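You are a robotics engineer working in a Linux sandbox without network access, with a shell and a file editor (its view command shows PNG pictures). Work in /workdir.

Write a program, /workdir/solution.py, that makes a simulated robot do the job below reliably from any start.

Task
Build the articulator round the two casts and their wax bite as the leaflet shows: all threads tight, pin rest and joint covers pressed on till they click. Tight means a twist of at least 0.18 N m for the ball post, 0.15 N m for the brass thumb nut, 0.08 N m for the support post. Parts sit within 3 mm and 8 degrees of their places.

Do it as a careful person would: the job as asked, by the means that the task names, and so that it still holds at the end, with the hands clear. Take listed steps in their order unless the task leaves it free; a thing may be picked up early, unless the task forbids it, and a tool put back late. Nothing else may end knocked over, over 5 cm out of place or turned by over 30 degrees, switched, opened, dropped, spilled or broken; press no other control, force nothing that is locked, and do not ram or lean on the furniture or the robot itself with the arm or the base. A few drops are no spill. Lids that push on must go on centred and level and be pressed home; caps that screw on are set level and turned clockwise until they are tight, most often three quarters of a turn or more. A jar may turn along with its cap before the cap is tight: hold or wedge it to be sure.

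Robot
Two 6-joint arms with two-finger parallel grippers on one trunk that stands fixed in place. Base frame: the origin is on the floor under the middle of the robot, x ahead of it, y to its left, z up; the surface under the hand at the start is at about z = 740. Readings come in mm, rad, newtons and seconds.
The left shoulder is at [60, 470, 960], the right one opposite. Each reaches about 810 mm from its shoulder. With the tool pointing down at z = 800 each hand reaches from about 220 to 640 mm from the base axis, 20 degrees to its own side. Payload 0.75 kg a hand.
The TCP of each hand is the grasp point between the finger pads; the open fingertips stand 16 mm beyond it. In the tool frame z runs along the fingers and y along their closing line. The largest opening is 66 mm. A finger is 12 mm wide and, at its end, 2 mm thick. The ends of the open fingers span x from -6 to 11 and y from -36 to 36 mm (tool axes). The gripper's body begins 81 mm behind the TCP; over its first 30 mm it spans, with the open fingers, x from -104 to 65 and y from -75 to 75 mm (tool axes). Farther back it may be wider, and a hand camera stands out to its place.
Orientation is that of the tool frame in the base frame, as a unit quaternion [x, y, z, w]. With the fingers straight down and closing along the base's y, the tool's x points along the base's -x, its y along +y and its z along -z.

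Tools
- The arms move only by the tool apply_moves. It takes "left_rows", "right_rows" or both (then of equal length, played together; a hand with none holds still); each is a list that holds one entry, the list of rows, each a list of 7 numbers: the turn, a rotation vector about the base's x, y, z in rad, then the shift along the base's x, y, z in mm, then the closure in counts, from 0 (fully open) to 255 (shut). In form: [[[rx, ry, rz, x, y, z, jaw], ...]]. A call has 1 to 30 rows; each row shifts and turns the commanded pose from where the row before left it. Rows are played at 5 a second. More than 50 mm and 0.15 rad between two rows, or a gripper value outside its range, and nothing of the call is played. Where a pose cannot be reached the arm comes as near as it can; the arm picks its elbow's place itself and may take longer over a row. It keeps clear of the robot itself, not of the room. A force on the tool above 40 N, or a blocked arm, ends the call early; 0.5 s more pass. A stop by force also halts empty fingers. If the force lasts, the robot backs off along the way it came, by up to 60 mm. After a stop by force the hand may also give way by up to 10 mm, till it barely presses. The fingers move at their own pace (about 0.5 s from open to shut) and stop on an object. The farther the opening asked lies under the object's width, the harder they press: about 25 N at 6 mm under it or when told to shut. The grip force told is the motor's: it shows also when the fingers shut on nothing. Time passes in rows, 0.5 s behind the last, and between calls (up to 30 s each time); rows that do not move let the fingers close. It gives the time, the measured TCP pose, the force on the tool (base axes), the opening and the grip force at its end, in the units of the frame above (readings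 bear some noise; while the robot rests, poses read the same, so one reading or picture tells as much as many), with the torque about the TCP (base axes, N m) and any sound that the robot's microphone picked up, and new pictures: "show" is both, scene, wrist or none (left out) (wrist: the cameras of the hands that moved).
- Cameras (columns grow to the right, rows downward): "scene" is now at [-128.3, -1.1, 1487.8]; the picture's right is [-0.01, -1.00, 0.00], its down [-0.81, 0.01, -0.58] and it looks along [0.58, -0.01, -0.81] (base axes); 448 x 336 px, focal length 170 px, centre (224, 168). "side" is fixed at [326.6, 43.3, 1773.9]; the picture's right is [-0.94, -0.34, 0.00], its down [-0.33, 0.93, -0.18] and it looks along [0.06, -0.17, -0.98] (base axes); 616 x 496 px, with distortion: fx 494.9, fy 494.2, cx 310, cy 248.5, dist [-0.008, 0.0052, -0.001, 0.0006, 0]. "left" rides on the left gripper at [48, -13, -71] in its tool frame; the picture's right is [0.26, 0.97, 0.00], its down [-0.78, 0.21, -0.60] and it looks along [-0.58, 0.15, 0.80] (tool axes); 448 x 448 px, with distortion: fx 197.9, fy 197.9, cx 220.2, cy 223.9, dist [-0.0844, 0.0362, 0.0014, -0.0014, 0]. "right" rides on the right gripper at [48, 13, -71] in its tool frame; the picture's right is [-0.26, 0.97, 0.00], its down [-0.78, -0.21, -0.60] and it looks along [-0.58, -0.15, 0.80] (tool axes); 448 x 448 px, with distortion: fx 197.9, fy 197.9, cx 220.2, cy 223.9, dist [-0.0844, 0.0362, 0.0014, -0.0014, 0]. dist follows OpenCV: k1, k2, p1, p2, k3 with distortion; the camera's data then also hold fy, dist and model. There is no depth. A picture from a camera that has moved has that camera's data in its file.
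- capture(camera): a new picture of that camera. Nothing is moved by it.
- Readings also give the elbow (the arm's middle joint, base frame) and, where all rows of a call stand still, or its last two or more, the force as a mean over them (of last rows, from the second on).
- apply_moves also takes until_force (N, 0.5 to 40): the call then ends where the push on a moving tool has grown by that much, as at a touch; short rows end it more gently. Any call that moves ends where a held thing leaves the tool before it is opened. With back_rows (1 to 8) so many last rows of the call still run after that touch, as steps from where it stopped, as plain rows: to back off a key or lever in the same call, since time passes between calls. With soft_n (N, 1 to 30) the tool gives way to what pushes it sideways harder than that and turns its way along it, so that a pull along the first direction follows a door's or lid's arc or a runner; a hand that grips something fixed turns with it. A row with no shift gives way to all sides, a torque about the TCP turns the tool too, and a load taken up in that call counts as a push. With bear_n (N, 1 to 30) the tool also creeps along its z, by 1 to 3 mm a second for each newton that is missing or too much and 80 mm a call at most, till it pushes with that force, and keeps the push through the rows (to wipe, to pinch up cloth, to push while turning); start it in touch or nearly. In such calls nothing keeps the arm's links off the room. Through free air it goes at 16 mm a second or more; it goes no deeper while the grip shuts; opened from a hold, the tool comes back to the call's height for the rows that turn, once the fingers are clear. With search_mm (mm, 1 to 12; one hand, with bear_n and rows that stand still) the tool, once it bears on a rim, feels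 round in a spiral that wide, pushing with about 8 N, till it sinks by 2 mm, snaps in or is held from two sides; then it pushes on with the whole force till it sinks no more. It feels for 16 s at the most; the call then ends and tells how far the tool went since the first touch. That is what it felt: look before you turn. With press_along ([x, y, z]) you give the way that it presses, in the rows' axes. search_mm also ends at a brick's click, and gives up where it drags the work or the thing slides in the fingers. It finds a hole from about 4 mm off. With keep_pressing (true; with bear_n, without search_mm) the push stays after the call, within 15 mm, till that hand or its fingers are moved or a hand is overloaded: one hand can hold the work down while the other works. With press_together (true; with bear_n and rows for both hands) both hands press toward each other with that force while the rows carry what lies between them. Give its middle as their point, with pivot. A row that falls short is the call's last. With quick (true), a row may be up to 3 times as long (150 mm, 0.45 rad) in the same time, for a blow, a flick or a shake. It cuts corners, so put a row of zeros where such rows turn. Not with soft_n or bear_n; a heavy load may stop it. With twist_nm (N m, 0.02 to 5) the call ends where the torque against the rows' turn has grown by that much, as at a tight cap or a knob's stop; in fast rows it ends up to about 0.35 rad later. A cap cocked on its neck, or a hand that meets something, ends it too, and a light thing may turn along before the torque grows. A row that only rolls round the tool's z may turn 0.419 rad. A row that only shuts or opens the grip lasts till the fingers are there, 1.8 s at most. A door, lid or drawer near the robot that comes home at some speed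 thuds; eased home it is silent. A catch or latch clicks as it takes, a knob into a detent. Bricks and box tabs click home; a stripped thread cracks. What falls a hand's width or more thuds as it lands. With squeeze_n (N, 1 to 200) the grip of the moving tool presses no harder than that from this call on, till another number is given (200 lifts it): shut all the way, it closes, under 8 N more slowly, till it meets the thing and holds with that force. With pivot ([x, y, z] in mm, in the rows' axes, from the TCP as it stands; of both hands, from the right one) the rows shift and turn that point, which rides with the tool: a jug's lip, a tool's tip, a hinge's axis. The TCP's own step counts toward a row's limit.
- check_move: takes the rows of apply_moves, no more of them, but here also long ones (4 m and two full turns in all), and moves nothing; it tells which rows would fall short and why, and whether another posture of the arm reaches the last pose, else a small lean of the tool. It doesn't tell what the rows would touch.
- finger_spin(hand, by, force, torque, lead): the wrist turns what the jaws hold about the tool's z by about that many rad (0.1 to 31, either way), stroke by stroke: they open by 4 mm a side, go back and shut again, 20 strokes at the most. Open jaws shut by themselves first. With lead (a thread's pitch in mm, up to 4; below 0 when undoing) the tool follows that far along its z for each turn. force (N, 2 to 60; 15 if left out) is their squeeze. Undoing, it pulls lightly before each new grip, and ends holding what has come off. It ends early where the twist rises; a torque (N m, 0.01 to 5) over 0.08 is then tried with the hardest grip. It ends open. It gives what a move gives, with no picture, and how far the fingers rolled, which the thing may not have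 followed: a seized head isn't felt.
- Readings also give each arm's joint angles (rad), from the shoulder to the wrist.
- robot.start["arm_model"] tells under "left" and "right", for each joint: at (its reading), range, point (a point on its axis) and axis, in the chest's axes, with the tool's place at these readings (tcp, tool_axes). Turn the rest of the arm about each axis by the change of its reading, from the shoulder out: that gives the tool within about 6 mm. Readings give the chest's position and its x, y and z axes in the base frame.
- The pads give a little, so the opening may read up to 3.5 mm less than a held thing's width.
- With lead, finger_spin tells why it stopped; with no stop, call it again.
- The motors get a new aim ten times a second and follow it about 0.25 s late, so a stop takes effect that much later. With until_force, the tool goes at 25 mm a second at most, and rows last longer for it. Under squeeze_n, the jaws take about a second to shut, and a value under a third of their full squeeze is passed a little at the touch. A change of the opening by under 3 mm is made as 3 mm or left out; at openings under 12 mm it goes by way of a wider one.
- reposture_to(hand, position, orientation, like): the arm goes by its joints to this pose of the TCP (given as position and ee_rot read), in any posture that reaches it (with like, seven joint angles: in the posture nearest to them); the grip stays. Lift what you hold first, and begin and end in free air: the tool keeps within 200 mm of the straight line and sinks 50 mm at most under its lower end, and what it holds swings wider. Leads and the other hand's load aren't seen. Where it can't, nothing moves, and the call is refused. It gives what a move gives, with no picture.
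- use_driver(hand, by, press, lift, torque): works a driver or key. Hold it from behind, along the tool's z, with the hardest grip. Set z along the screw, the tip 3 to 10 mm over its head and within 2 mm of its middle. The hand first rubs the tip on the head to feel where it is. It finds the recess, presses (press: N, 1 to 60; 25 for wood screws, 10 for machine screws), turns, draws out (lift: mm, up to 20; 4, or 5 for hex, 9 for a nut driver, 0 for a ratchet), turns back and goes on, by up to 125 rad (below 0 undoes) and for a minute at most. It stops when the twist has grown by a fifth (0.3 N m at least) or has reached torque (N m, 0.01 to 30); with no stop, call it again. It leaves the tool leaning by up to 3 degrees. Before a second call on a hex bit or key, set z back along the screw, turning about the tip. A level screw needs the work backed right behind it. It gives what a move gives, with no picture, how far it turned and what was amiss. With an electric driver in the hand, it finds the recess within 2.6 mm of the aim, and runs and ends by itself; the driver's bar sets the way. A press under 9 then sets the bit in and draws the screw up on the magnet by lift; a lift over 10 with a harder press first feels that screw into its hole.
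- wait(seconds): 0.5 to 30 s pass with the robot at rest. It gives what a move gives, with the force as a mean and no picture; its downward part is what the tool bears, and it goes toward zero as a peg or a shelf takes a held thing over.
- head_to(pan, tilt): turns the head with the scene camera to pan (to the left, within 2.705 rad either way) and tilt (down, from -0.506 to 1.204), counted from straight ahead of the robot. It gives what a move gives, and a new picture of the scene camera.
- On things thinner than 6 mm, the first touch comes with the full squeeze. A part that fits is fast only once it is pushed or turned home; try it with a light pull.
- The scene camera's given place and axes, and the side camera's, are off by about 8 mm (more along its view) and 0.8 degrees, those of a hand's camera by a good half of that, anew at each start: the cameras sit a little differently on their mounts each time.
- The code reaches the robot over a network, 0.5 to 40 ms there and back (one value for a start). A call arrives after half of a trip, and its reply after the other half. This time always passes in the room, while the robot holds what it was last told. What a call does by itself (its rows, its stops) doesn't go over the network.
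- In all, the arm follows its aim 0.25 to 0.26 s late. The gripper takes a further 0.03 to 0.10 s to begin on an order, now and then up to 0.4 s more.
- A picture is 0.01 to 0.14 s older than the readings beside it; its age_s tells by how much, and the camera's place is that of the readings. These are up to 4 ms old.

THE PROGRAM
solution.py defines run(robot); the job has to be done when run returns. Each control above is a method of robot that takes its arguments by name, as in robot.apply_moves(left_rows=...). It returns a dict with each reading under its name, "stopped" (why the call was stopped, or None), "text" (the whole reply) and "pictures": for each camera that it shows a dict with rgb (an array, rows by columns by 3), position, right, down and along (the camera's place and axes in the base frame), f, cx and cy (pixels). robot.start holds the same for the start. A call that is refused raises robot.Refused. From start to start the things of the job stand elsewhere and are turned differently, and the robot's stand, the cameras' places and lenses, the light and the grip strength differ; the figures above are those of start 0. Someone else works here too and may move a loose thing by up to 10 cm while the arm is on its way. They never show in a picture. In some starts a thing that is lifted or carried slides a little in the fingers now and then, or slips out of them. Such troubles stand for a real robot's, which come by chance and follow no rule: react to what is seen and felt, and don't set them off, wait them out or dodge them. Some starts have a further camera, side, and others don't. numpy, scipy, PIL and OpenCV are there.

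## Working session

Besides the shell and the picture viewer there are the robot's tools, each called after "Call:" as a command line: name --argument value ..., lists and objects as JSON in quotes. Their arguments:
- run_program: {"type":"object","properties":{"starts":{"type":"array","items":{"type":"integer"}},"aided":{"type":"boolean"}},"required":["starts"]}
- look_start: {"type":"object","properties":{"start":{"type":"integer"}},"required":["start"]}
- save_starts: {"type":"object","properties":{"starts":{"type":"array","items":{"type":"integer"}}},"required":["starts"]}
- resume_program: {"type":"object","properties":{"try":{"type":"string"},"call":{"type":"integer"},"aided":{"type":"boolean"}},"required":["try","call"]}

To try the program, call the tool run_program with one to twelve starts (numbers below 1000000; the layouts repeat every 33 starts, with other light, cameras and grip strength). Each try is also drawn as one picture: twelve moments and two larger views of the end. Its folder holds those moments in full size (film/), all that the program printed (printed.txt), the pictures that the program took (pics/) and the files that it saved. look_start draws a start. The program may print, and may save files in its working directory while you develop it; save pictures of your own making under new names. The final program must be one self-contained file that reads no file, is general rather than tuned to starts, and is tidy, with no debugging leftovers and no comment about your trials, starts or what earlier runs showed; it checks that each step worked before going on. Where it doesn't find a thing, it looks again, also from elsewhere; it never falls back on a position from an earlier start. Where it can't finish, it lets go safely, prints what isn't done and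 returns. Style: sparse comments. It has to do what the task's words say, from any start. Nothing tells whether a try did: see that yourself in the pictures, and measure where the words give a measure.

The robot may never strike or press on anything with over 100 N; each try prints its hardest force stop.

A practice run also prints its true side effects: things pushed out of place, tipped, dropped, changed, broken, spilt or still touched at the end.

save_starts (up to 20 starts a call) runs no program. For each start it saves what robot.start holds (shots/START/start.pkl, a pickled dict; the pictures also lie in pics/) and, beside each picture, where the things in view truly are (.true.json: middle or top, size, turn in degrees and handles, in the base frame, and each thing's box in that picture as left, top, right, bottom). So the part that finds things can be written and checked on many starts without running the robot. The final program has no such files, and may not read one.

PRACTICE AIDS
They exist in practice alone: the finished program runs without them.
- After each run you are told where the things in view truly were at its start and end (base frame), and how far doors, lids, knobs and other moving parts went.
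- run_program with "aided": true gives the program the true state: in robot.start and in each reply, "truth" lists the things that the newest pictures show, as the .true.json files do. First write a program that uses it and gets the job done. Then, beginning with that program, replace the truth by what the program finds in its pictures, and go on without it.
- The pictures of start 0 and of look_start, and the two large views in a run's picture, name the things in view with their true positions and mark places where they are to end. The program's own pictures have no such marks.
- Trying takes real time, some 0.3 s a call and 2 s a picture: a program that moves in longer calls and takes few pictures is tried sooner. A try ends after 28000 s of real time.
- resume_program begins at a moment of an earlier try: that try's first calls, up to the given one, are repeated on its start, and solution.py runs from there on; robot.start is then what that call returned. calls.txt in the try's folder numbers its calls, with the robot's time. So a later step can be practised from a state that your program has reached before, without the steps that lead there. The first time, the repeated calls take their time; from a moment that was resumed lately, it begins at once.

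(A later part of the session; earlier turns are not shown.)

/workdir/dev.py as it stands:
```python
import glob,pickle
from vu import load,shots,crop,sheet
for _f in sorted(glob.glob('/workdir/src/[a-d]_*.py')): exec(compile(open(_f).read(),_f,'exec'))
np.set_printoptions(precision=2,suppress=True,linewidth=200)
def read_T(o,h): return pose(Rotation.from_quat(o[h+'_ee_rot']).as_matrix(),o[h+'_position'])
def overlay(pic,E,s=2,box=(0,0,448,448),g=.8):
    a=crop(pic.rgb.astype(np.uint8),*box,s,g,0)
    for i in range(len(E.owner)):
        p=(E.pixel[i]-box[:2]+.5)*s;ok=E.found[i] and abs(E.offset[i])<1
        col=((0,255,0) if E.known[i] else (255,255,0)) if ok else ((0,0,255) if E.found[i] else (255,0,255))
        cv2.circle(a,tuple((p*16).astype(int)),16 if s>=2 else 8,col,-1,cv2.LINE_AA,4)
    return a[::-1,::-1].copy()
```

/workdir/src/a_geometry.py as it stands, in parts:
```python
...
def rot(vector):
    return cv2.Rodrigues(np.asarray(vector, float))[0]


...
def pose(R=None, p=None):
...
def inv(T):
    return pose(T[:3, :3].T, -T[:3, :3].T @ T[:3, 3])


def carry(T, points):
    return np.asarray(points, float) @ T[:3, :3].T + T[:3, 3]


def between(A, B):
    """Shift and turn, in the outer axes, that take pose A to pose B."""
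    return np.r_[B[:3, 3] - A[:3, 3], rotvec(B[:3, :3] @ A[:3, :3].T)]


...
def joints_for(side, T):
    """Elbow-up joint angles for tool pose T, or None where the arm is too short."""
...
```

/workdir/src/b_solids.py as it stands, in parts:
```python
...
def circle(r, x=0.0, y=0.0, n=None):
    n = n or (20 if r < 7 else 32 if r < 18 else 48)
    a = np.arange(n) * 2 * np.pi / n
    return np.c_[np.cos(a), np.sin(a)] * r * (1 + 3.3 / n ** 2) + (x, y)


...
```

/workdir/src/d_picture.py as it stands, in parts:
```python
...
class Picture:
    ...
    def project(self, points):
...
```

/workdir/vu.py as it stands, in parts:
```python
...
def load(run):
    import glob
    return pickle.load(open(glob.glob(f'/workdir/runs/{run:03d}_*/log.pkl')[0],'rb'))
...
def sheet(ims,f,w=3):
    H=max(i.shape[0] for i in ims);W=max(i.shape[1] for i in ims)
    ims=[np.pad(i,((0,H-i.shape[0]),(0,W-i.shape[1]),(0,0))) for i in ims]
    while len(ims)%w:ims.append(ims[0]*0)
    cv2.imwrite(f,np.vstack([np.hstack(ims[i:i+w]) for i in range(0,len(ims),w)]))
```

Call:
run_program --starts '[1,2,3]'

```text
start 1: the program ran to its end; ended at 239 s after 255 calls; force stops 0; side effects: none; picture: runs/006_start1/film.png
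truly, at the start (base frame, mm): articulator base middle [528.0, -129.0, 794.0], turned -88.0 degrees; pillar middle [528.0, 185.0, 781.0], turned -90.0 degrees; pillar middle [476.0, 185.0, 781.0], turned -90.0 degrees; cross bar middle [354.0, 77.0, 746.0], turned -62.0 degrees; green mounting plate middle [371.0, -423.0, 747.0], turned -87.0 degrees; plaster block middle [552.0, -337.0, 751.0], turned -104.0 degrees; lower cast middle [488.0, -426.0, 752.0], turned -106.0 degrees; wax bite middle [332.0, -277.0, 745.0], turned -91.0 degrees; upper cast middle [458.0, -300.0, 754.0], turned -107.0 degrees; plaster block middle [484.0, -545.0, 751.0], turned -87.0 degrees; red mounting plate middle [621.0, -439.0, 756.0], turned -99.0 degrees; upper arm middle [516.0, 58.0, 751.0], turned -92.0 degrees; guide pin middle [579.0, 186.0, 812.0], turned -90.0 degrees; ball post middle [378.0, -66.0, 758.0], turned -112.0 degrees; ball post middle [398.0, -152.0, 758.0], turned -118.0 degrees; pin rest middle [335.0, -133.0, 748.0], turned -111.0 degrees
truly, at the end (base frame, mm): articulator base middle [528.0, -129.0, 794.0], turned -88.0 degrees; pillar middle [528.0, 185.0, 781.0], turned -90.0 degrees; pillar middle [476.0, 185.0, 781.0], turned -90.0 degrees; cross bar middle [354.0, 77.0, 746.0], turned -62.0 degrees; green mounting plate middle [371.0, -423.0, 747.0], turned -87.0 degrees; plaster block middle [552.0, -337.0, 751.0], turned -104.0 degrees; lower cast middle [488.0, -426.0, 752.0], turned -106.0 degrees; wax bite middle [332.0, -277.0, 745.0], turned -91.0 degrees; upper cast middle [458.0, -300.0, 754.0], turned -107.0 degrees; plaster block middle [484.0, -545.0, 751.0], turned -87.0 degrees; red mounting plate middle [621.0, -439.0, 756.0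], turned -99.0 degrees; upper arm middle [516.0, 58.0, 751.0], turned -92.0 degrees; guide pin middle [579.0, 186.0, 812.0], turned -90.0 degrees; ball post middle [378.0, -66.0, 758.0], turned -112.0 degrees; ball post middle [398.0, -152.0, 758.0], turned -118.0 degrees; pin rest middle [335.0, -133.0, 748.0], turned -111.0 degrees
/workdir/runs/006_start1 True 2 1798892784.4660826
stopped in row 3 (right hand): the force on the tool changed by as much as was asked; the commanded pose now lies on the row's line, as far along as the tool got
stopped in row 3 (right hand): the force on the tool changed by as much as was asked; the commanded pose now lies on the row's line, as far along as the tool got
stopped in row 3 (right hand): the force on the tool changed by as much as was asked; the commanded pose now lies on the row's line, as far along as the tool got
1798892952.7212896

start 2: the program ran to its end; ended at 248 s after 255 calls; force stops 0; side effects: none; picture: runs/006_start2/film.png
truly, at the start (base frame, mm): articulator base middle [559.0, -149.0, 794.0], turned -99.0 degrees; pillar middle [528.0, 185.0, 781.0], turned -90.0 degrees; pillar middle [476.0, 185.0, 781.0], turned -90.0 degrees; cross bar middle [343.0, 24.0, 746.0], turned -103.0 degrees; green mounting plate middle [326.0, -410.0, 747.0], turned -88.0 degrees; plaster block middle [566.0, -310.0, 751.0], turned -102.0 degrees; lower cast middle [469.0, -428.0, 752.0], turned -64.0 degrees; wax bite middle [358.0, -214.0, 745.0], turned -95.0 degrees; upper cast middle [467.0, -300.0, 754.0], turned -66.0 degrees; plaster block middle [444.0, -546.0, 751.0], turned -92.0 degrees; red mounting plate middle [560.0, -413.0, 756.0], turned -85.0 degrees; upper arm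 middle [502.0, 53.0, 751.0], turned -94.0 degrees; guide pin middle [579.0, 186.0, 812.0], turned -90.0 degrees; ball post middle [408.0, -118.0, 758.0], turned -85.0 degrees; ball post middle [424.0, -217.0, 758.0], turned -78.0 degrees; pin rest middle [347.0, -126.0, 748.0], turned -122.0 degrees
truly, at the end (base frame, mm): articulator base middle [559.0, -149.0, 794.0], turned -99.0 degrees; pillar middle [528.0, 185.0, 781.0], turned -90.0 degrees; pillar middle [476.0, 185.0, 781.0], turned -90.0 degrees; cross bar middle [343.0, 24.0, 746.0], turned -103.0 degrees; green mounting plate middle [326.0, -410.0, 747.0], turned -88.0 degrees; plaster block middle [566.0, -310.0, 751.0], turned -102.0 degrees; lower cast middle [469.0, -428.0, 752.0], turned -64.0 degrees; wax bite middle [358.0, -214.0, 745.0], turned -95.0 degrees; upper cast middle [467.0, -300.0, 754.0], turned -66.0 degrees; plaster block middle [444.0, -546.0, 751.0], turned -92.0 degrees; red mounting plate middle [560.0, -413.0, 756.0], turned -85.0 degrees; upper arm middle [502.0, 53.0, 751.0], turned -94.0 degrees; guide pin middle [579.0, 186.0, 812.0], turned -90.0 degrees; ball post middle [408.0, -118.0, 758.0], turned -85.0 degrees; ball post middle [424.0, -217.0, 758.0], turned -78.0 degrees; pin rest middle [347.0, -126.0, 748.0], turned -122.0 degrees
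/workdir/runs/006_start2 True 2 1798892784.4504476
stopped in row 3 (right hand): the force on the tool changed by as much as was asked; the commanded pose now lies on the row's line, as far along as the tool got
stopped in row 3 (right hand): the force on the tool changed by as much as was asked; the commanded pose now lies on the row's line, as far along as the tool got
stopped in row 3 (right hand): the force on the tool changed by as much as was asked; the commanded pose now lies on the row's line, as far along as the tool got
1798892956.1624863

start 3: the program ran to its end; ended at 241 s after 255 calls; force stops 0; side effects: none; picture: runs/006_start3/film.png
truly, at the start (base frame, mm): articulator base middle [493.0, -157.0, 794.0], turned -83.0 degrees; pillar middle [528.0, 185.0, 781.0], turned -90.0 degrees; pillar middle [476.0, 185.0, 781.0], turned -90.0 degrees; cross bar middle [392.0, 41.0, 746.0], turned -127.0 degrees; green mounting plate middle [372.0, -412.0, 747.0], turned -88.0 degrees; plaster block middle [557.0, -294.0, 751.0], turned -60.0 degrees; lower cast middle [469.0, -402.0, 752.0], turned -99.0 degrees; wax bite middle [362.0, -324.0, 745.0], turned -102.0 degrees; upper cast middle [443.0, -302.0, 754.0], turned -91.0 degrees; plaster block middle [506.0, -526.0, 751.0], turned -112.0 degrees; red mounting plate middle [552.0, -400.0, 756.0], turned -115.0 degrees; upper arm middle [579.0, 35.0, 751.0], turned -76.0 degrees; guide pin middle [579.0, 186.0, 812.0], turned -90.0 degrees; ball post middle [334.0, -59.0, 758.0], turned -92.0 degrees; ball post middle [359.0, -145.0, 758.0], turned -127.0 degrees; pin rest middle [354.0, -254.0, 748.0], turned -101.0 degrees
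truly, at the end (base frame, mm): articulator base middle [493.0, -157.0, 794.0], turned -83.0 degrees; pillar middle [528.0, 185.0, 781.0], turned -90.0 degrees; pillar middle [476.0, 185.0, 781.0], turned -90.0 degrees; cross bar middle [392.0, 41.0, 746.0], turned -127.0 degrees; green mounting plate middle [372.0, -412.0, 747.0], turned -88.0 degrees; plaster block middle [557.0, -294.0, 751.0], turned -60.0 degrees; lower cast middle [469.0, -402.0, 752.0], turned -99.0 degrees; wax bite middle [362.0, -324.0, 745.0], turned -102.0 degrees; upper cast middle [443.0, -302.0, 754.0], turned -91.0 degrees; plaster block middle [506.0, -526.0, 751.0], turned -112.0 degrees; red mounting plate middle [552.0, -400.0, 756.0], turned -115.0 degrees; upper arm middle [579.0, 35.0, 751.0], turned -76.0 degrees; guide pin middle [579.0, 186.0, 812.0], turned -90.0 degrees; ball post middle [334.0, -59.0, 758.0], turned -92.0 degrees; ball post middle [359.0, -145.0, 758.0], turned -127.0 degrees; pin rest middle [354.0, -254.0, 748.0], turned -101.0 degrees
/workdir/runs/006_start3 True 2 1798892784.4671795
stopped in row 4 (right hand): the force on the tool changed by as much as was asked; the commanded pose now lies on the row's line, as far along as the tool got
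stopped in row 3 (right hand): the force on the tool changed by as much as was asked; the commanded pose now lies on the row's line, as far along as the tool got
stopped in row 3 (right hand): the force on the tool changed by as much as was asked; the commanded pose now lies on the row's line, as far along as the tool got
1798892953.0438385
```

```bash
cd /workdir; python3 -c "import matplotlib; print(matplotlib.__version__)"; cat > ctl1.py <<'EOF'
from dev import *
np.set_printoptions(precision=1,suppress=True,linewidth=220)
L=[pickle.load(open(f'runs/006_start{s}/log.pkl','rb')) for s in (1,2,3)]
h='right'
for i in range(len(L[0])):
    n,kw,o=L[0][i]
    if 'cmd' not in o or o['tag'] not in('settle','repeat','still','descent'):continue
    s=''
    for log in L[:2]:
        o=log[i][2];qc=joints_for(h,o['cmd']);q=joints_for(h,read_T(o,h));e=between(o['cmd'],read_T(o,h))
        s+=f" {((q-qc)*1000).round(0).astype(int)} {e[:3]} F{np.array(o[h+'_ft_force']).round(0)}".ljust(75)
    print(o['tag'][:4],n[:4],s)
EOF
python3 ctl1.py
```

```text
sett wait  [-5  6 14  6  4 -6] [-3.  -4.1 -7.2] F[-8. -7. -1.]                        [-1  6 12 -4  5  4] [-2.3 -4.1 -6.3] F[-6. -6. -1.]                       
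sett wait  [-5  6 14  6  4 -6] [-3.  -4.1 -7.2] F[-7. -8. -1.]                        [-1  6 12 -4  5  4] [-2.3 -4.1 -6.3] F[-5. -5.  0.]                       
sett wait  [-5  6 14  6  4 -6] [-3.  -4.1 -7.2] F[-8. -6. -1.]                        [-1  6 12 -4  5  4] [-2.3 -4.1 -6.3] F[-6. -6. -1.]                       
sett wait  [-5  6 14  6  4 -6] [-3.  -4.1 -7.2] F[-7. -6. -0.]                        [-1  6 12 -4  5  4] [-2.3 -4.1 -6.3] F[-6. -6. -0.]                       
sett appl  [ 4 32 -4  4  3  0] [-1.4  1.7 -8.4] F[7. 1. 0.]                           [11 20  3 -2 10 10] [-5.   1.7 -6.7] F[ 8.  1. -0.]                       
sett wait  [ 1 30  0  4  1 -4] [-2.1  0.3 -8.8] F[ 7.  3. -1.]                        [ 7 16  7 -2 11  8] [-5.9  0.3 -6.4] F[ 6.  2. -1.]                       
sett wait  [ 1 30  0  4  1 -4] [-2.1  0.3 -8.8] F[ 6.  3. -0.]                        [ 7 16  7 -2 11  8] [-5.9  0.3 -6.4] F[8. 2. 0.]                          
sett wait  [ 1 30  0  4  1 -4] [-2.1  0.3 -8.8] F[ 7.  2. -1.]                        [ 7 16  7 -2 11  8] [-5.9  0.3 -6.4] F[ 8.  3. -1.]                       
sett wait  [ 1 30  0  4  1 -4] [-2.1  0.3 -8.8] F[ 7.  2. -0.]                        [ 7 16  7 -2 11  8] [-5.9  0.3 -6.4] F[ 7.  3. -0.]                       
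sett appl  [-1  1 21  4 -4 -2] [-3.8 -3.4 -6.8] F[-8. -8. -2.]                        [ -3  -3  31  -1 -11  -1] [-3.5 -5.3 -7.6] F[-8. -7. -1.]                 
sett wait  [-2  5 16  4 -2 -3] [-3.  -2.9 -6.8] F[-9. -7. -1.]                        [-3  4 20 -1 -7 -1] [-2.2 -4.1 -7.6] F[-8. -8. -2.]                       
sett wait  [-2  5 16  4 -2 -3] [-3.  -2.9 -6.8] F[-8. -8. -1.]                        [-3  4 20 -1 -7 -1] [-2.2 -4.1 -7.6] F[-8. -7. -2.]                       
sett wait  [-2  5 16  4 -2 -3] [-3.  -2.9 -6.8] F[-7. -8. -2.]                        [-3  4 20 -1 -7 -1] [-2.2 -4.1 -7.6] F[-8. -8. -2.]                       
sett wait  [-2  5 16  4 -2 -3] [-3.  -2.9 -6.8] F[-7. -7. -1.]                        [-3  4 20 -1 -7 -1] [-2.2 -4.1 -7.6] F[-8. -7. -2.]                       
sett appl  [-2 43 20  3 -9 -2] [ -0.7  -1.  -27.1] F[-1. -1. -4.]                     [-2 39 20 -2 -9  0] [ -0.2  -1.9 -25.2] F[-3. -2. -4.]                    
sett wait  [-2 44 13  3 -3 -2] [ -0.6  -0.8 -25.1] F[-2. -2. -5.]                     [-2 40 15 -2 -4  0] [  0.1  -1.9 -24. ] F[-2. -3. -4.]                    
sett wait  [-2 44 13  3 -3 -2] [ -0.6  -0.8 -25.1] F[-1. -1. -4.]                     [-2 40 15 -2 -4  0] [  0.1  -1.9 -24. ] F[-2. -1. -5.]                    
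sett wait  [-2 44 13  3 -3 -2] [ -0.6  -0.8 -25.1] F[-1. -1. -4.]                     [-2 40 15 -2 -4  0] [  0.1  -1.9 -24. ] F[-2. -2. -4.]                    
sett wait  [-2 44 13  3 -3 -2] [ -0.6  -0.8 -25.1] F[-2. -1. -4.]                     [-2 40 15 -2 -4  0] [  0.1  -1.8 -24. ] F[-2. -2. -5.]                    
sett appl  [ -1  13 -21   4  19  -2] [0.9 1.3 0. ] F[3. 2. 3.]                        [-3  2  4 -2  7  0] [-0.7 -2.9 -2.1] F[2. 3. 3.]                          
sett wait  [ -1  14 -19   4  15  -2] [ 1.1  1.3 -1.5] F[1. 3. 4.]                     [-2  3  7 -2  3  0] [-0.9 -2.9 -3.4] F[3. 2. 3.]                          
sett wait  [ -1  14 -19   4  15  -2] [ 1.1  1.3 -1.5] F[3. 2. 3.]                     [-2  3  7 -2  3  0] [-0.9 -2.9 -3.4] F[2. 3. 3.]                          
sett wait  [ -1  14 -19   4  15  -2] [ 1.1  1.3 -1.5] F[2. 3. 4.]                     [-2  3  7 -2  3  0] [-0.9 -2.9 -3.4] F[2. 3. 4.]                          
sett wait  [ -1  14 -19   4  15  -2] [ 1.1  1.3 -1.5] F[2. 2. 3.]                     [-2  3  7 -2  3  0] [-0.9 -2.9 -3.4] F[2. 2. 3.]                          
sett appl  [ 2  7 22  0 -7  4] [ -5.7   0.4 -10.1] F[-12.  -1.   0.]                  [ 3  8 19 -1 -8  7] [-4.7  1.  -9.5] F[-12.  -1.   0.]                    
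sett wait  [ 1 10 17  0 -5  3] [ -5.   -0.1 -10.5] F[-13.  -2.  -0.]                  [ 2 12 11 -1 -4  6] [-3.6  0.6 -9.3] F[-13.  -1.   0.]                    
sett wait  [ 1 10 17  0 -5  3] [ -5.   -0.1 -10.5] F[-13.  -1.  -1.]                  [ 2 12 11 -1 -4  6] [-3.6  0.6 -9.3] F[-14.  -2.   0.]                    
sett wait  [ 1 10 17  0 -5  3] [ -5.   -0.1 -10.5] F[-14.  -0.   1.]                  [ 2 12 11 -1 -4  6] [-3.6  0.6 -9.3] F[-14.  -1.  -1.]                    
sett wait  [ 1 10 17  0 -5  3] [ -5.   -0.1 -10.5] F[-13.   1.   0.]                  [ 2 12 11 -1 -4  6] [-3.6  0.6 -9.3] F[-13.  -1.   0.]                    
sett appl  [-4 26 21  2 -3 -2] [ -4.   -5.4 -18.7] F[-2. -2. -4.]                     [-8 34 20 -1 -8 -6] [ -1.7  -6.9 -22.5] F[-2. -3. -4.]                    
sett wait  [-3 25 20  2 -1 -2] [ -4.2  -5.2 -18. ] F[-3. -3. -4.]                     [-7 34 20  1 -8 -5] [ -2.   -6.2 -22. ] F[-2. -3. -4.]                    
sett wait  [-3 25 20  2 -1 -2] [ -4.2  -5.2 -18. ] F[-4. -4. -4.]                     [ -6  33  21  -1 -10  -4] [ -2.   -6.2 -22. ] F[-4. -5. -4.]              
sett wait  [-3 25 20  2 -1 -2] [ -4.2  -5.2 -18. ] F[-3. -4. -4.]                     [ -6  33  21  -1 -10  -4] [ -2.   -6.2 -22. ] F[-3. -4. -4.]              
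sett wait  [-3 25 20  2 -1 -2] [ -4.2  -5.2 -18. ] F[-4. -4. -3.]                     [ -6  33  21  -1 -10  -4] [ -2.   -6.2 -22. ] F[-3. -3. -2.]              
repe appl  [-1 42 16  2 -5 -3] [ -2.4  -2.4 -25.1] F[-1. -2. -4.]                     [-1 38 11 -1  0 -3] [ -1.9  -2.7 -21.9] F[-4. -2. -4.]                    
repe appl  [-1 13 -3  2  4 -6] [-0.4 -0.5 -5.4] F[2. 2. 3.]                           [-1 10 -2  1  8 -4] [-0.6 -1.3 -4.3] F[4. 2. 3.]                          
repe appl  [-2 40 20  2 -8 -4] [ -2.6  -2.9 -25.6] F[-1. -1. -5.]                     [-1 39 16  1 -4 -3] [ -2.4  -2.6 -23.7] F[-2. -2. -4.]                    
repe appl  [-1 12 -5  1  6 -5] [ 0.  -0.4 -4.2] F[2. 3. 2.]                           [  1  12 -15   1  13   0] [ 0.4  1.1 -1.4] F[3. 1. 4.]                    
repe appl  [-2 39 22  2 -9 -4] [ -2.8  -3.2 -25.5] F[ 0. -2. -4.]                     [ 1 39 11  1 -5  1] [ -2.   -1.  -22.3] F[-3. -2. -4.]                    
repe appl  [-1 11  1  2  3 -6] [-0.9 -0.9 -5.4] F[4. 4. 2.]                           [ 1 10 -1  1  4  1] [-1.  -0.2 -4.7] F[4. 3. 2.]                          
repe appl  [-1 41 17  1 -6 -3] [ -2.3  -2.5 -24.6] F[-1. -1. -5.]                     [ 1 37 18  1 -7  1] [ -3.   -1.8 -23.5] F[-2. -2. -4.]                    
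repe appl  [-1 10 -3  2  5 -6] [-0.3 -0.5 -3.8] F[3. 3. 2.]                           [ 0 10  1 -1  3 -1] [-1.  -0.8 -5.4] F[3. 2. 2.]                          
repe appl  [-1 41 16  1 -6 -3] [ -2.2  -2.3 -24.8] F[-2. -3. -4.]                     [ 0 38 25  1 -9  0] [ -3.7  -3.1 -25.7] F[-2. -0. -4.]                    
repe appl  [ 0 11  0 -1  3 -4] [-0.8 -0.8 -5.4] F[3. 2. 2.]                           [ 1 11  4 -1  0 -1] [-1.2 -0.8 -6.3] F[3. 2. 2.]                          
repe appl  [-1 41 16  1 -5 -3] [ -2.1  -2.6 -24.3] F[-1. -2. -5.]                     [ 0 39  9  1 -3 -2] [ -1.7  -1.3 -21.6] F[-3. -2. -4.]                    
repe appl  [-1 11 -4  2  5 -6] [-0.1 -0.3 -4. ] F[2. 3. 3.]                           [ 0 10 -4  1  4 -2] [-0.2  0.1 -3.7] F[3. 2. 3.]                          
repe appl  [-2 40 21  2 -8 -4] [ -2.6  -3.1 -25.5] F[-1. -1. -6.]                     [  0  39  19   1 -10   0] [ -2.5  -1.9 -24.6] F[-3. -1. -3.]              
repe appl  [-1 10 -2  2  3 -6] [-0.3 -0.4 -4.4] F[3. 2. 4.]                           [ 0 10  0  1  2 -2] [-0.9 -0.5 -5. ] F[1. 2. 3.]                          
repe appl  [ -1  39  25   2 -12  -4] [ -3.1  -3.2 -26.4] F[-1. -0. -5.]               [ 1 38 14 -1 -5  1] [ -2.2  -1.8 -22.6] F[-2. -3. -5.]                    
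repe appl  [-1 10  2  2  2 -6] [-0.8 -1.1 -5.5] F[3. 3. 2.]                           [ 0 10 -2  1  4 -2] [-0.7 -0.4 -4.6] F[4. 2. 4.]                          
stil appl  [-1 10  3  1  2 -5] [-1.2 -1.3 -6. ] F[3. 3. 3.]                           [ 0 10 -1  1  3 -2] [-0.8 -0.5 -4.7] F[4. 3. 3.]                          
stil appl  [-1 10  3  1  2 -5] [-1.2 -1.3 -6. ] F[4. 4. 3.]                           [ 0 10 -1  1  3 -2] [-0.8 -0.5 -4.7] F[3. 2. 4.]                          
stil appl  [-1 10  3  1  2 -5] [-1.2 -1.3 -6. ] F[4. 3. 3.]                           [ 0 10 -1  1  3 -2] [-0.8 -0.5 -4.7] F[4. 3. 4.]                          
stil appl  [-1 10  3  1  2 -5] [-1.2 -1.3 -6. ] F[4. 4. 3.]                           [ 0 10 -1  1  3 -2] [-0.8 -0.5 -4.7] F[2. 3. 3.]                          
stil appl  [-1 10  3  1  2 -5] [-1.2 -1.3 -6. ] F[3. 4. 2.]                           [ 0 10 -1  1  3 -2] [-0.8 -0.5 -4.7] F[3. 2. 3.]                          
stil appl  [-1 10  3  1  2 -5] [-1.2 -1.3 -6. ] F[4. 4. 2.]                           [ 0 10 -1  1  3 -2] [-0.8 -0.5 -4.7] F[3. 3. 3.]                          
stil appl  [-1 10  3  1  2 -5] [-1.2 -1.3 -6. ] F[3. 3. 2.]                           [ 0 10 -1  1  3 -2] [-0.8 -0.5 -4.7] F[4. 2. 3.]                          
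stil appl  [-1 10  3  1  2 -5] [-1.2 -1.3 -6. ] F[3. 3. 2.]                           [ 0 10 -1  1  3 -2] [-0.8 -0.5 -4.7] F[3. 3. 4.]                          
desc appl  [ -2  37  27   2 -11  -4] [ -3.3  -3.7 -25.6] F[-1. -0. -4.]               [ 1 38 18 -1 -9  1] [ -2.5  -1.8 -23.7] F[-2. -2. -4.]                    
desc appl  [-2 36 19  2 -2 -4] [ -3.1  -3.7 -22.8] F[-1. -0. -3.]                     [ 1 37 11 -1 -1  1] [ -2.4  -1.8 -21.2] F[-2. -1. -5.]                    
desc appl  [-1 36 12  1  3 -3] [ -2.7  -3.2 -20.8] F[ 2.  2. -2.]                     [ 1 36  6 -1  2 -1] [ -2.   -1.4 -19.2] F[ 2.  3. -0.]                    
desc appl  [-2 35  7  2  5 -4] [ -2.   -2.6 -18.9] F[ 2.  1. -2.]                     [ 0 36  0  1  7 -2] [ -1.6  -1.  -17.4] F[ 4.  3. -1.]                    
desc appl  [-2 32  5  2  1 -6] [ -1.1  -1.7 -17.1] F[6. 6. 1.]                        [ 1 34 -5  0  6 -1] [ -0.6  -0.1 -15.4] F[7. 7. 2.]                       
desc appl  [-2 31 -1  1  4 -6] [ -0.4  -1.1 -15. ] F[6. 6. 1.]                        [ 0 33 -3  0  3 -2] [ -0.4  -0.1 -15. ] F[7. 6. 1.]                       
desc appl  [-1 30 -5  0  5 -5] [  0.2  -0.6 -13.2] F[6. 6. 2.]                        [ 1 32 -5  0  5 -1] [ -0.5   0.  -14.3] F[7. 6. 1.]                       
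desc appl  [-2 29 -4  2  4 -6] [  0.2  -0.6 -12.8] F[6. 6. 1.]                        [ 1 31 -5 -1  5 -1] [ -0.5   0.  -13.8] F[6. 6. 3.]                       
desc appl  [-1 28 -6  0  8 -5] [ -0.3  -0.6 -11.8] F[7. 5. 2.]                        [ 1 29 -3  0  4 -1] [ -0.7  -0.2 -13.3] F[6. 6. 2.]                       
desc appl  [-1 27 -6  2  8 -5] [ -0.3  -0.6 -11.3] F[6. 5. 2.]                        [ 1 29 -5 -1  4  0] [ -0.6   0.1 -12.6] F[6. 5. 2.]                       
desc appl  [-1 24 -4  2  5 -6] [ -0.2  -0.7 -10.8] F[5. 5. 2.]                        [ 1 28 -3  0  5 -1] [ -0.9  -0.4 -12.6] F[6. 6. 2.]                       
desc appl  [-1 24 -2  2  4 -5] [ -0.6  -0.7 -11. ] F[5. 5. 2.]                        [ 0 26 -3  0  6 -2] [ -1.1  -0.7 -11.9] F[6. 6. 2.]                       
desc appl  [-1 22 -1  2  3 -6] [ -0.4  -0.7 -10.1] F[4. 5. 2.]                        [ 0 24  0  0  4 -2] [ -1.1  -0.7 -11.5] F[6. 5. 2.]                       
desc appl  [-2 21 -3  2  5 -6] [-0.3 -0.9 -9.2] F[5. 5. 2.]                           [ 0 23 -1  0  5 -2] [ -1.2  -0.8 -10.8] F[7. 6. 3.]                       
desc appl  [-2 18 -4  2  6 -6] [-0.2 -0.7 -7.6] F[4. 5. 3.]                           [ 0 21  1  0  2 -2] [ -1.2  -0.8 -10.6] F[5. 5. 2.]                       
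desc appl  [-1 17 -6  2  6 -6] [ 0.  -0.3 -6.7] F[5. 3. 3.]                           [ 0 20  4  0  3 -2] [ -1.7  -1.7 -10.7] F[5. 5. 2.]                       
desc appl  [-1 14  2  2  1 -6] [-0.8 -1.  -7.5] F[5. 4. 2.]                           [ 1 19  4  0  4 -2] [ -2.1  -1.5 -10.4] F[5. 4. 2.]                       
desc appl  [-1 12 -1  2  4 -6] [-0.4 -0.7 -5.5] F[2. 2. 3.]                           [ 0 16  3  0  3 -2] [-1.6 -1.1 -8.5] F[4. 4. 2.]                          
desc appl  [-1 12 -5  1  5 -5] [ 0.  -0.4 -4.6] F[3. 2. 3.]                           [ 0 14  4  1  0 -2] [-1.4 -1.  -8.3] F[4. 4. 2.]                          
desc appl  [-1 10 -5  2  6 -6] [-0.1 -0.3 -3.7] F[3. 3. 3.]                           [ 0 11  5  1 -1 -2] [-1.4 -1.  -7.1] F[4. 3. 3.]                          
desc appl  [-1  7  1  1  3 -5] [-0.5 -0.9 -3.4] F[3. 1. 3.]                           [ 0 10  3 -1  1 -1] [-1.1 -0.9 -5.7] F[3. 3. 2.]                          Traceback (most recent call last):
  File "<string>", line 1, in <module>
    import matplotlib; print(matplotlib.__version__)
    ^^^^^^^^^^^^^^^^^
ModuleNotFoundError: No module named 'matplotlib'
```

```bash
cd /workdir; cat > ctl2.py <<'EOF'
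from dev import *
np.set_printoptions(precision=1,suppress=True,linewidth=220)
L=[pickle.load(open(f'runs/006_start{s}/log.pkl','rb')) for s in (1,2,3)]
h='right';q0=joints_for(h,pose(rot(Y*np.pi),[420,-140,920]))
print(L[0][5][2]['right_ee_rot'],L[0][5][2]['right_joint angles'],L[0][5][2]['right_position'])
for j in range(6):
    print('joint',j)
    R=[[o for n,kw,o in log[1:] if o['tag']==f'j{j}'] for log in L]
    print('cmd ',' '.join(f"{(joints_for(h,o['cmd'])-q0)[j]*1000:4.0f}" for o in R[0]))
    for r in R:
        Q=(np.array([np.array(o['right_joint angles'])[[0,1,3,4,5,6]] for o in r])-q0)*1000
        print('meas',' '.join(f"{x:4.0f}" for x in Q[:,j]),' others range',np.ptp(Q,axis=0))
    if j in(1,2):
        for k in (1,2,4):print(' q',k,' '.join(f"{x:4.0f}" for x in Q[:,k]))
EOF
python3 ctl2.py
```

```text
[0.0, 1.0, -0.006, -0.011] [0.737, 0.513, 0.0, 1.328, 0.007, 1.326, 0.735] [417.0, -144.1, 912.8]
joint 0
cmd     2    4    6    8   10   12   14   12   10    8    6    4    2    0   -2   -4   -6   -8  -10  -12  -14  -12  -10   -8   -6   -4   -2    0
meas   -2    0    0    3    3    7   12   12   12   12    8    5    3    3    3    2    0   -4   -7   -9  -12  -12  -12  -11   -9   -7   -4   -4  others range [24.  0. 10.  5.  7.  7.]
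meas   -5    0    2    3    7    8   12   12   12   12   10    8    7    3    0   -2   -4   -4   -5   -9  -11  -11  -11  -11  -11   -7   -5   -4  others range [23.  0.  9.  2.  7.  6.]
meas   -2    0    3    5    7   10   12   12   12   10    8    5    3    3    2   -2   -4   -7   -7  -11  -14  -14  -14  -14  -11   -9   -5   -5  others range [26.  0. 11.  0. 10.  5.]
joint 1
cmd     6   12   18   24   30   36   42   36   30   24   18   12    6    0   -6  -12  -18  -24  -30  -36  -42  -36  -30  -24  -18  -12   -6    0
meas   26   26   26   30   32   46   47   47   47   47   47   47   47   46   44   35   30   28   12    9    4   -0   -0   -0   -0   -0   -0   11  others range [ 2. 47.  7.  2. 15.  6.]
meas   33   33   33   33   37   37   51   51   51   51   51   51   51   49   40   32   28   23   16    9    5    5    5    5    5    5    5    5  others range [ 2. 46.  7.  4. 12.  3.]
meas   35   35   35   35   35   40   44   44   44   44   44   44   44   44   44   39   28   28   16   12    7    7    7    7    7    7    7    7  others range [ 2. 37.  5.  2.  8.  4.]
 q 1   35   35   35   35   35   40   44   44   44   44   44   44   44   44   44   39   28   28   16   12    7    7    7    7    7    7    7    7
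 q 2    6    6    6   10   10   10   10   10   10   10   10   10   10   10   10   10   10    8    6    5    5    5    5    8    8    8    8    8
 q 4    0   -4   -4   -5   -5    2   -2   -2   -2   -2    0   -2    2    0    2    2    0    3    2    2    3    3    2   -5   -5   -2   -2    0
joint 2
cmd     5   10   15   20   25   30   35   30   25   20   15   10    5    0   -5  -10  -15  -20  -25  -30  -35  -30  -25  -20  -15  -10   -5    0
meas    1   12   15   17   26   27   33   33   33   26   20   19   17   10    5    3   -4   -7  -18  -18  -30  -30  -30  -21  -13  -13   -9   -1  others range [ 0.  5. 63.  3. 11.  4.]
meas   17   17   17   20   22   24   34   34   29   29   24   20   10   10   -1   -1   -2   -9  -13  -20  -21  -21  -20  -18  -11   -4   -1    5  others range [ 0.  6. 55.  5. 16.  2.]
meas    8   13   24   31   31   38   45   45   43   31   31   20   17   10   10    6   -7  -13  -13  -25  -32  -32  -28  -18  -18  -16   -6   -2  others range [ 0.  4. 77.  2. 16.  0.]
 q 1    7    7    7    7    7    7    7    7    7    7    7    7    7    7    7    7    7    9    9    9   11   11   11   11   11   11   11   11
 q 2    8   13   24   31   31   38   45   45   43   31   31   20   17   10   10    6   -7  -13  -13  -25  -32  -32  -28  -18  -18  -16   -6   -2
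 q 4    0    2   -5   -9    0   -2   -5   -2    0    2    2    3    3    3    2   -2    2    2    2    5    7    7    3   -4    7    5   -2    3
joint 3
cmd     3    6    9   12   15   18   21   18   15   12    9    6    3    0   -3   -6   -9  -12  -15  -18  -21  -18  -15  -12   -9   -6   -3    0
meas    0    0    9    9    9   17   17   17   17   12   12   12    5    5   -2   -2   -2   -9   -9  -16  -16  -16  -16  -14  -14   -5   -5   -5  others range [ 0.  0.  4. 33.  4.  5.]
meas    3    3    7    9   10   14   17   17   17   10   10   10    3    3   -3   -3   -3   -9   -9  -16  -16  -16  -16  -12  -12   -9   -5   -3  others range [ 0.  0.  0. 33.  8.  5.]
meas    0    0    3    7   16   16   16   16   16   16   16   16    3    3    3   -3   -3  -12  -12  -12  -12  -12  -12  -12  -12   -5   -5   -5  others range [ 2.  0.  3. 28.  3.  6.]
joint 4
cmd     3    6    9   12   15   18   21   18   15   12    9    6    3    0   -3   -6   -9  -12  -15  -18  -21  -18  -15  -12   -9   -6   -3    0
meas   -2    5    5    5   14   14   14   16   17   14   14   14    3    3    3   -5   -9   -9  -11  -11  -19  -23  -19  -19  -17   -9   -5   -5  others range [ 0.  2.  3.  8. 40.  2.]
meas    2    7   10   10   10   10   16   16   16   10   10   10    5    5    5    2   -2   -2  -11  -11  -11  -11  -11  -11   -9   -9   -9   -9  others range [ 0.  0.  0.  6. 27.  4.]
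meas    2    3    3   14   14   14   16   16   16   16   16    9    9    9    2    2   -4   -4   -4  -19  -21  -21  -21  -21  -14  -14  -14    0  others range [ 2.  1.  5.  4. 37.  3.]
joint 5
cmd     3    6    9   12   15   18   21   18   15   12    9    6    3    0   -3   -6   -9  -12  -15  -18  -21  -18  -15  -12   -9   -6   -3    0
meas   -4    3    3    3   10   10   17   17   17   12   12   12    3    3   -7   -7   -7  -14  -14  -14  -23  -23  -23  -12  -12  -12   -9   -9  others range [ 0.  2.  1.  3.  8. 40.]
meas    2    2    7    7    7    7   10   10   12   12   12    7    7    7    2   -9   -9   -9  -16  -16  -19  -19  -21  -14  -14  -14   -5   -4  others range [ 2.  1.  3.  3.  8. 33.]
meas   -5   -2   -2   -2    8    8   15   17   17   14   14   14    8    3   -2   -2   -2  -11  -11  -16  -16  -16  -16  -16  -16  -11   -9   -5  others range [ 2.  0.  2.  1.  7. 33.]
```

```bash
cd /workdir; cat > lay.py <<'EOF'
from dev import *
ims=[]
for s in range(33):
    d=pickle.load(open(f'shots/{s}/start.pkl','rb'))
    if s<3 or s%8==0:print(s,d['chest position'],d['chest axes'],d['pictures']['right']['position'],d['pictures']['right']['right'],d['right_ee_rot'],[k for k in d['pictures']['right']])
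    if s in (0,5,9,14,20,27):
        p=Picture(d['pictures']['side']);xs=np.arange(900,200,-2.);ys=np.arange(600,-750,-2.)
        P=np.stack([*np.meshgrid(xs,ys,indexing='ij'),np.full((len(xs),len(ys)),745.)],-1);u=p.project(carry(inv(p.told),P)).astype(np.float32)
        a=cv2.remap(p.rgb[...,::-1].astype(np.uint8),u[...,0],u[...,1],cv2.INTER_CUBIC)
        for x in range(300,900,100):
            for y in range(-700,600,100):cv2.circle(a,(int((600-y)/2),int((900-x)/2)),2 if y==0 else 1,(0,0,255),-1)
        ims.append(a)
sheet(ims,'v/a.png',2)
EOF
python3 lay.py
```

```text
0 [0.1, 0.0, 960.1] [[1.0, -0.0002, 0.0], [0.0002, 1.0, 0.0], [0.0, 0.0, 1.0]] [ 353.5 -360.2 1126.5] [ 0.26  0.97 -0.01] [-0.001, 1.0, -0.003, -0.003] ['position', 'right', 'down', 'along', 'f', 'cx', 'cy', 'fy', 'dist', 'model', 'age_s', 'rgb']
1 [0.2, 0.1, 960.0] [[1.0, 0.0, 0.0], [0.0, 1.0, 0.0], [0.0, 0.0, 1.0]] [ 277.  -371.6 1122.5] [ 0.25  0.97 -0.01] [0.0, 1.0, -0.002, -0.006] ['position', 'right', 'down', 'along', 'f', 'cx', 'cy', 'fy', 'dist', 'model', 'age_s', 'rgb']
2 [-0.2, 0.1, 960.0] [[1.0, -0.0002, 0.0], [0.0002, 1.0, 0.0], [0.0, 0.0, 1.0]] [ 302.3 -396.9 1129.8] [ 0.26  0.97 -0.  ] [0.0, 1.0, -0.001, -0.004] ['position', 'right', 'down', 'along', 'f', 'cx', 'cy', 'fy', 'dist', 'model', 'age_s', 'rgb']
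8 [-0.0, 0.0, 960.0] [[1.0, -0.0002, 0.0], [0.0002, 1.0, 0.0], [0.0, 0.0, 1.0]] [ 281.9 -406.4 1093.3] [ 0.26  0.97 -0.  ] [0.0, 1.0, -0.001, -0.005] ['position', 'right', 'down', 'along', 'f', 'cx', 'cy', 'fy', 'dist', 'model', 'age_s', 'rgb']
16 [-0.1, 0.0, 960.1] [[1.0, 0.0, 0.0], [0.0, 1.0, 0.0], [0.0, 0.0, 1.0]] [ 228.6 -345.2 1140.4] [ 0.25  0.97 -0.01] [-0.001, 1.0, -0.003, -0.003] ['position', 'right', 'down', 'along', 'f', 'cx', 'cy', 'fy', 'dist', 'model', 'age_s', 'rgb']
24 [-0.1, 0.2, 960.1] [[1.0, 0.0, 0.0], [0.0, 1.0, 0.0], [0.0, 0.0, 1.0]] [ 287.6 -439.2 1160.1] [ 0.25  0.97 -0.  ] [-0.001, 1.0, 0.001, -0.005] ['position', 'right', 'down', 'along', 'f', 'cx', 'cy', 'fy', 'dist', 'model', 'age_s', 'rgb']
32 [0.1, 0.1, 960.1] [[1.0, 0.0, 0.0], [0.0, 1.0, 0.0], [0.0, 0.0, 1.0]] [ 301.3 -468.7 1115.5] [0.26 0.97 0.  ] [0.001, 1.0, 0.001, -0.005] ['position', 'right', 'down', 'along', 'f', 'cx', 'cy', 'fy', 'dist', 'model', 'age_s', 'rgb']
```

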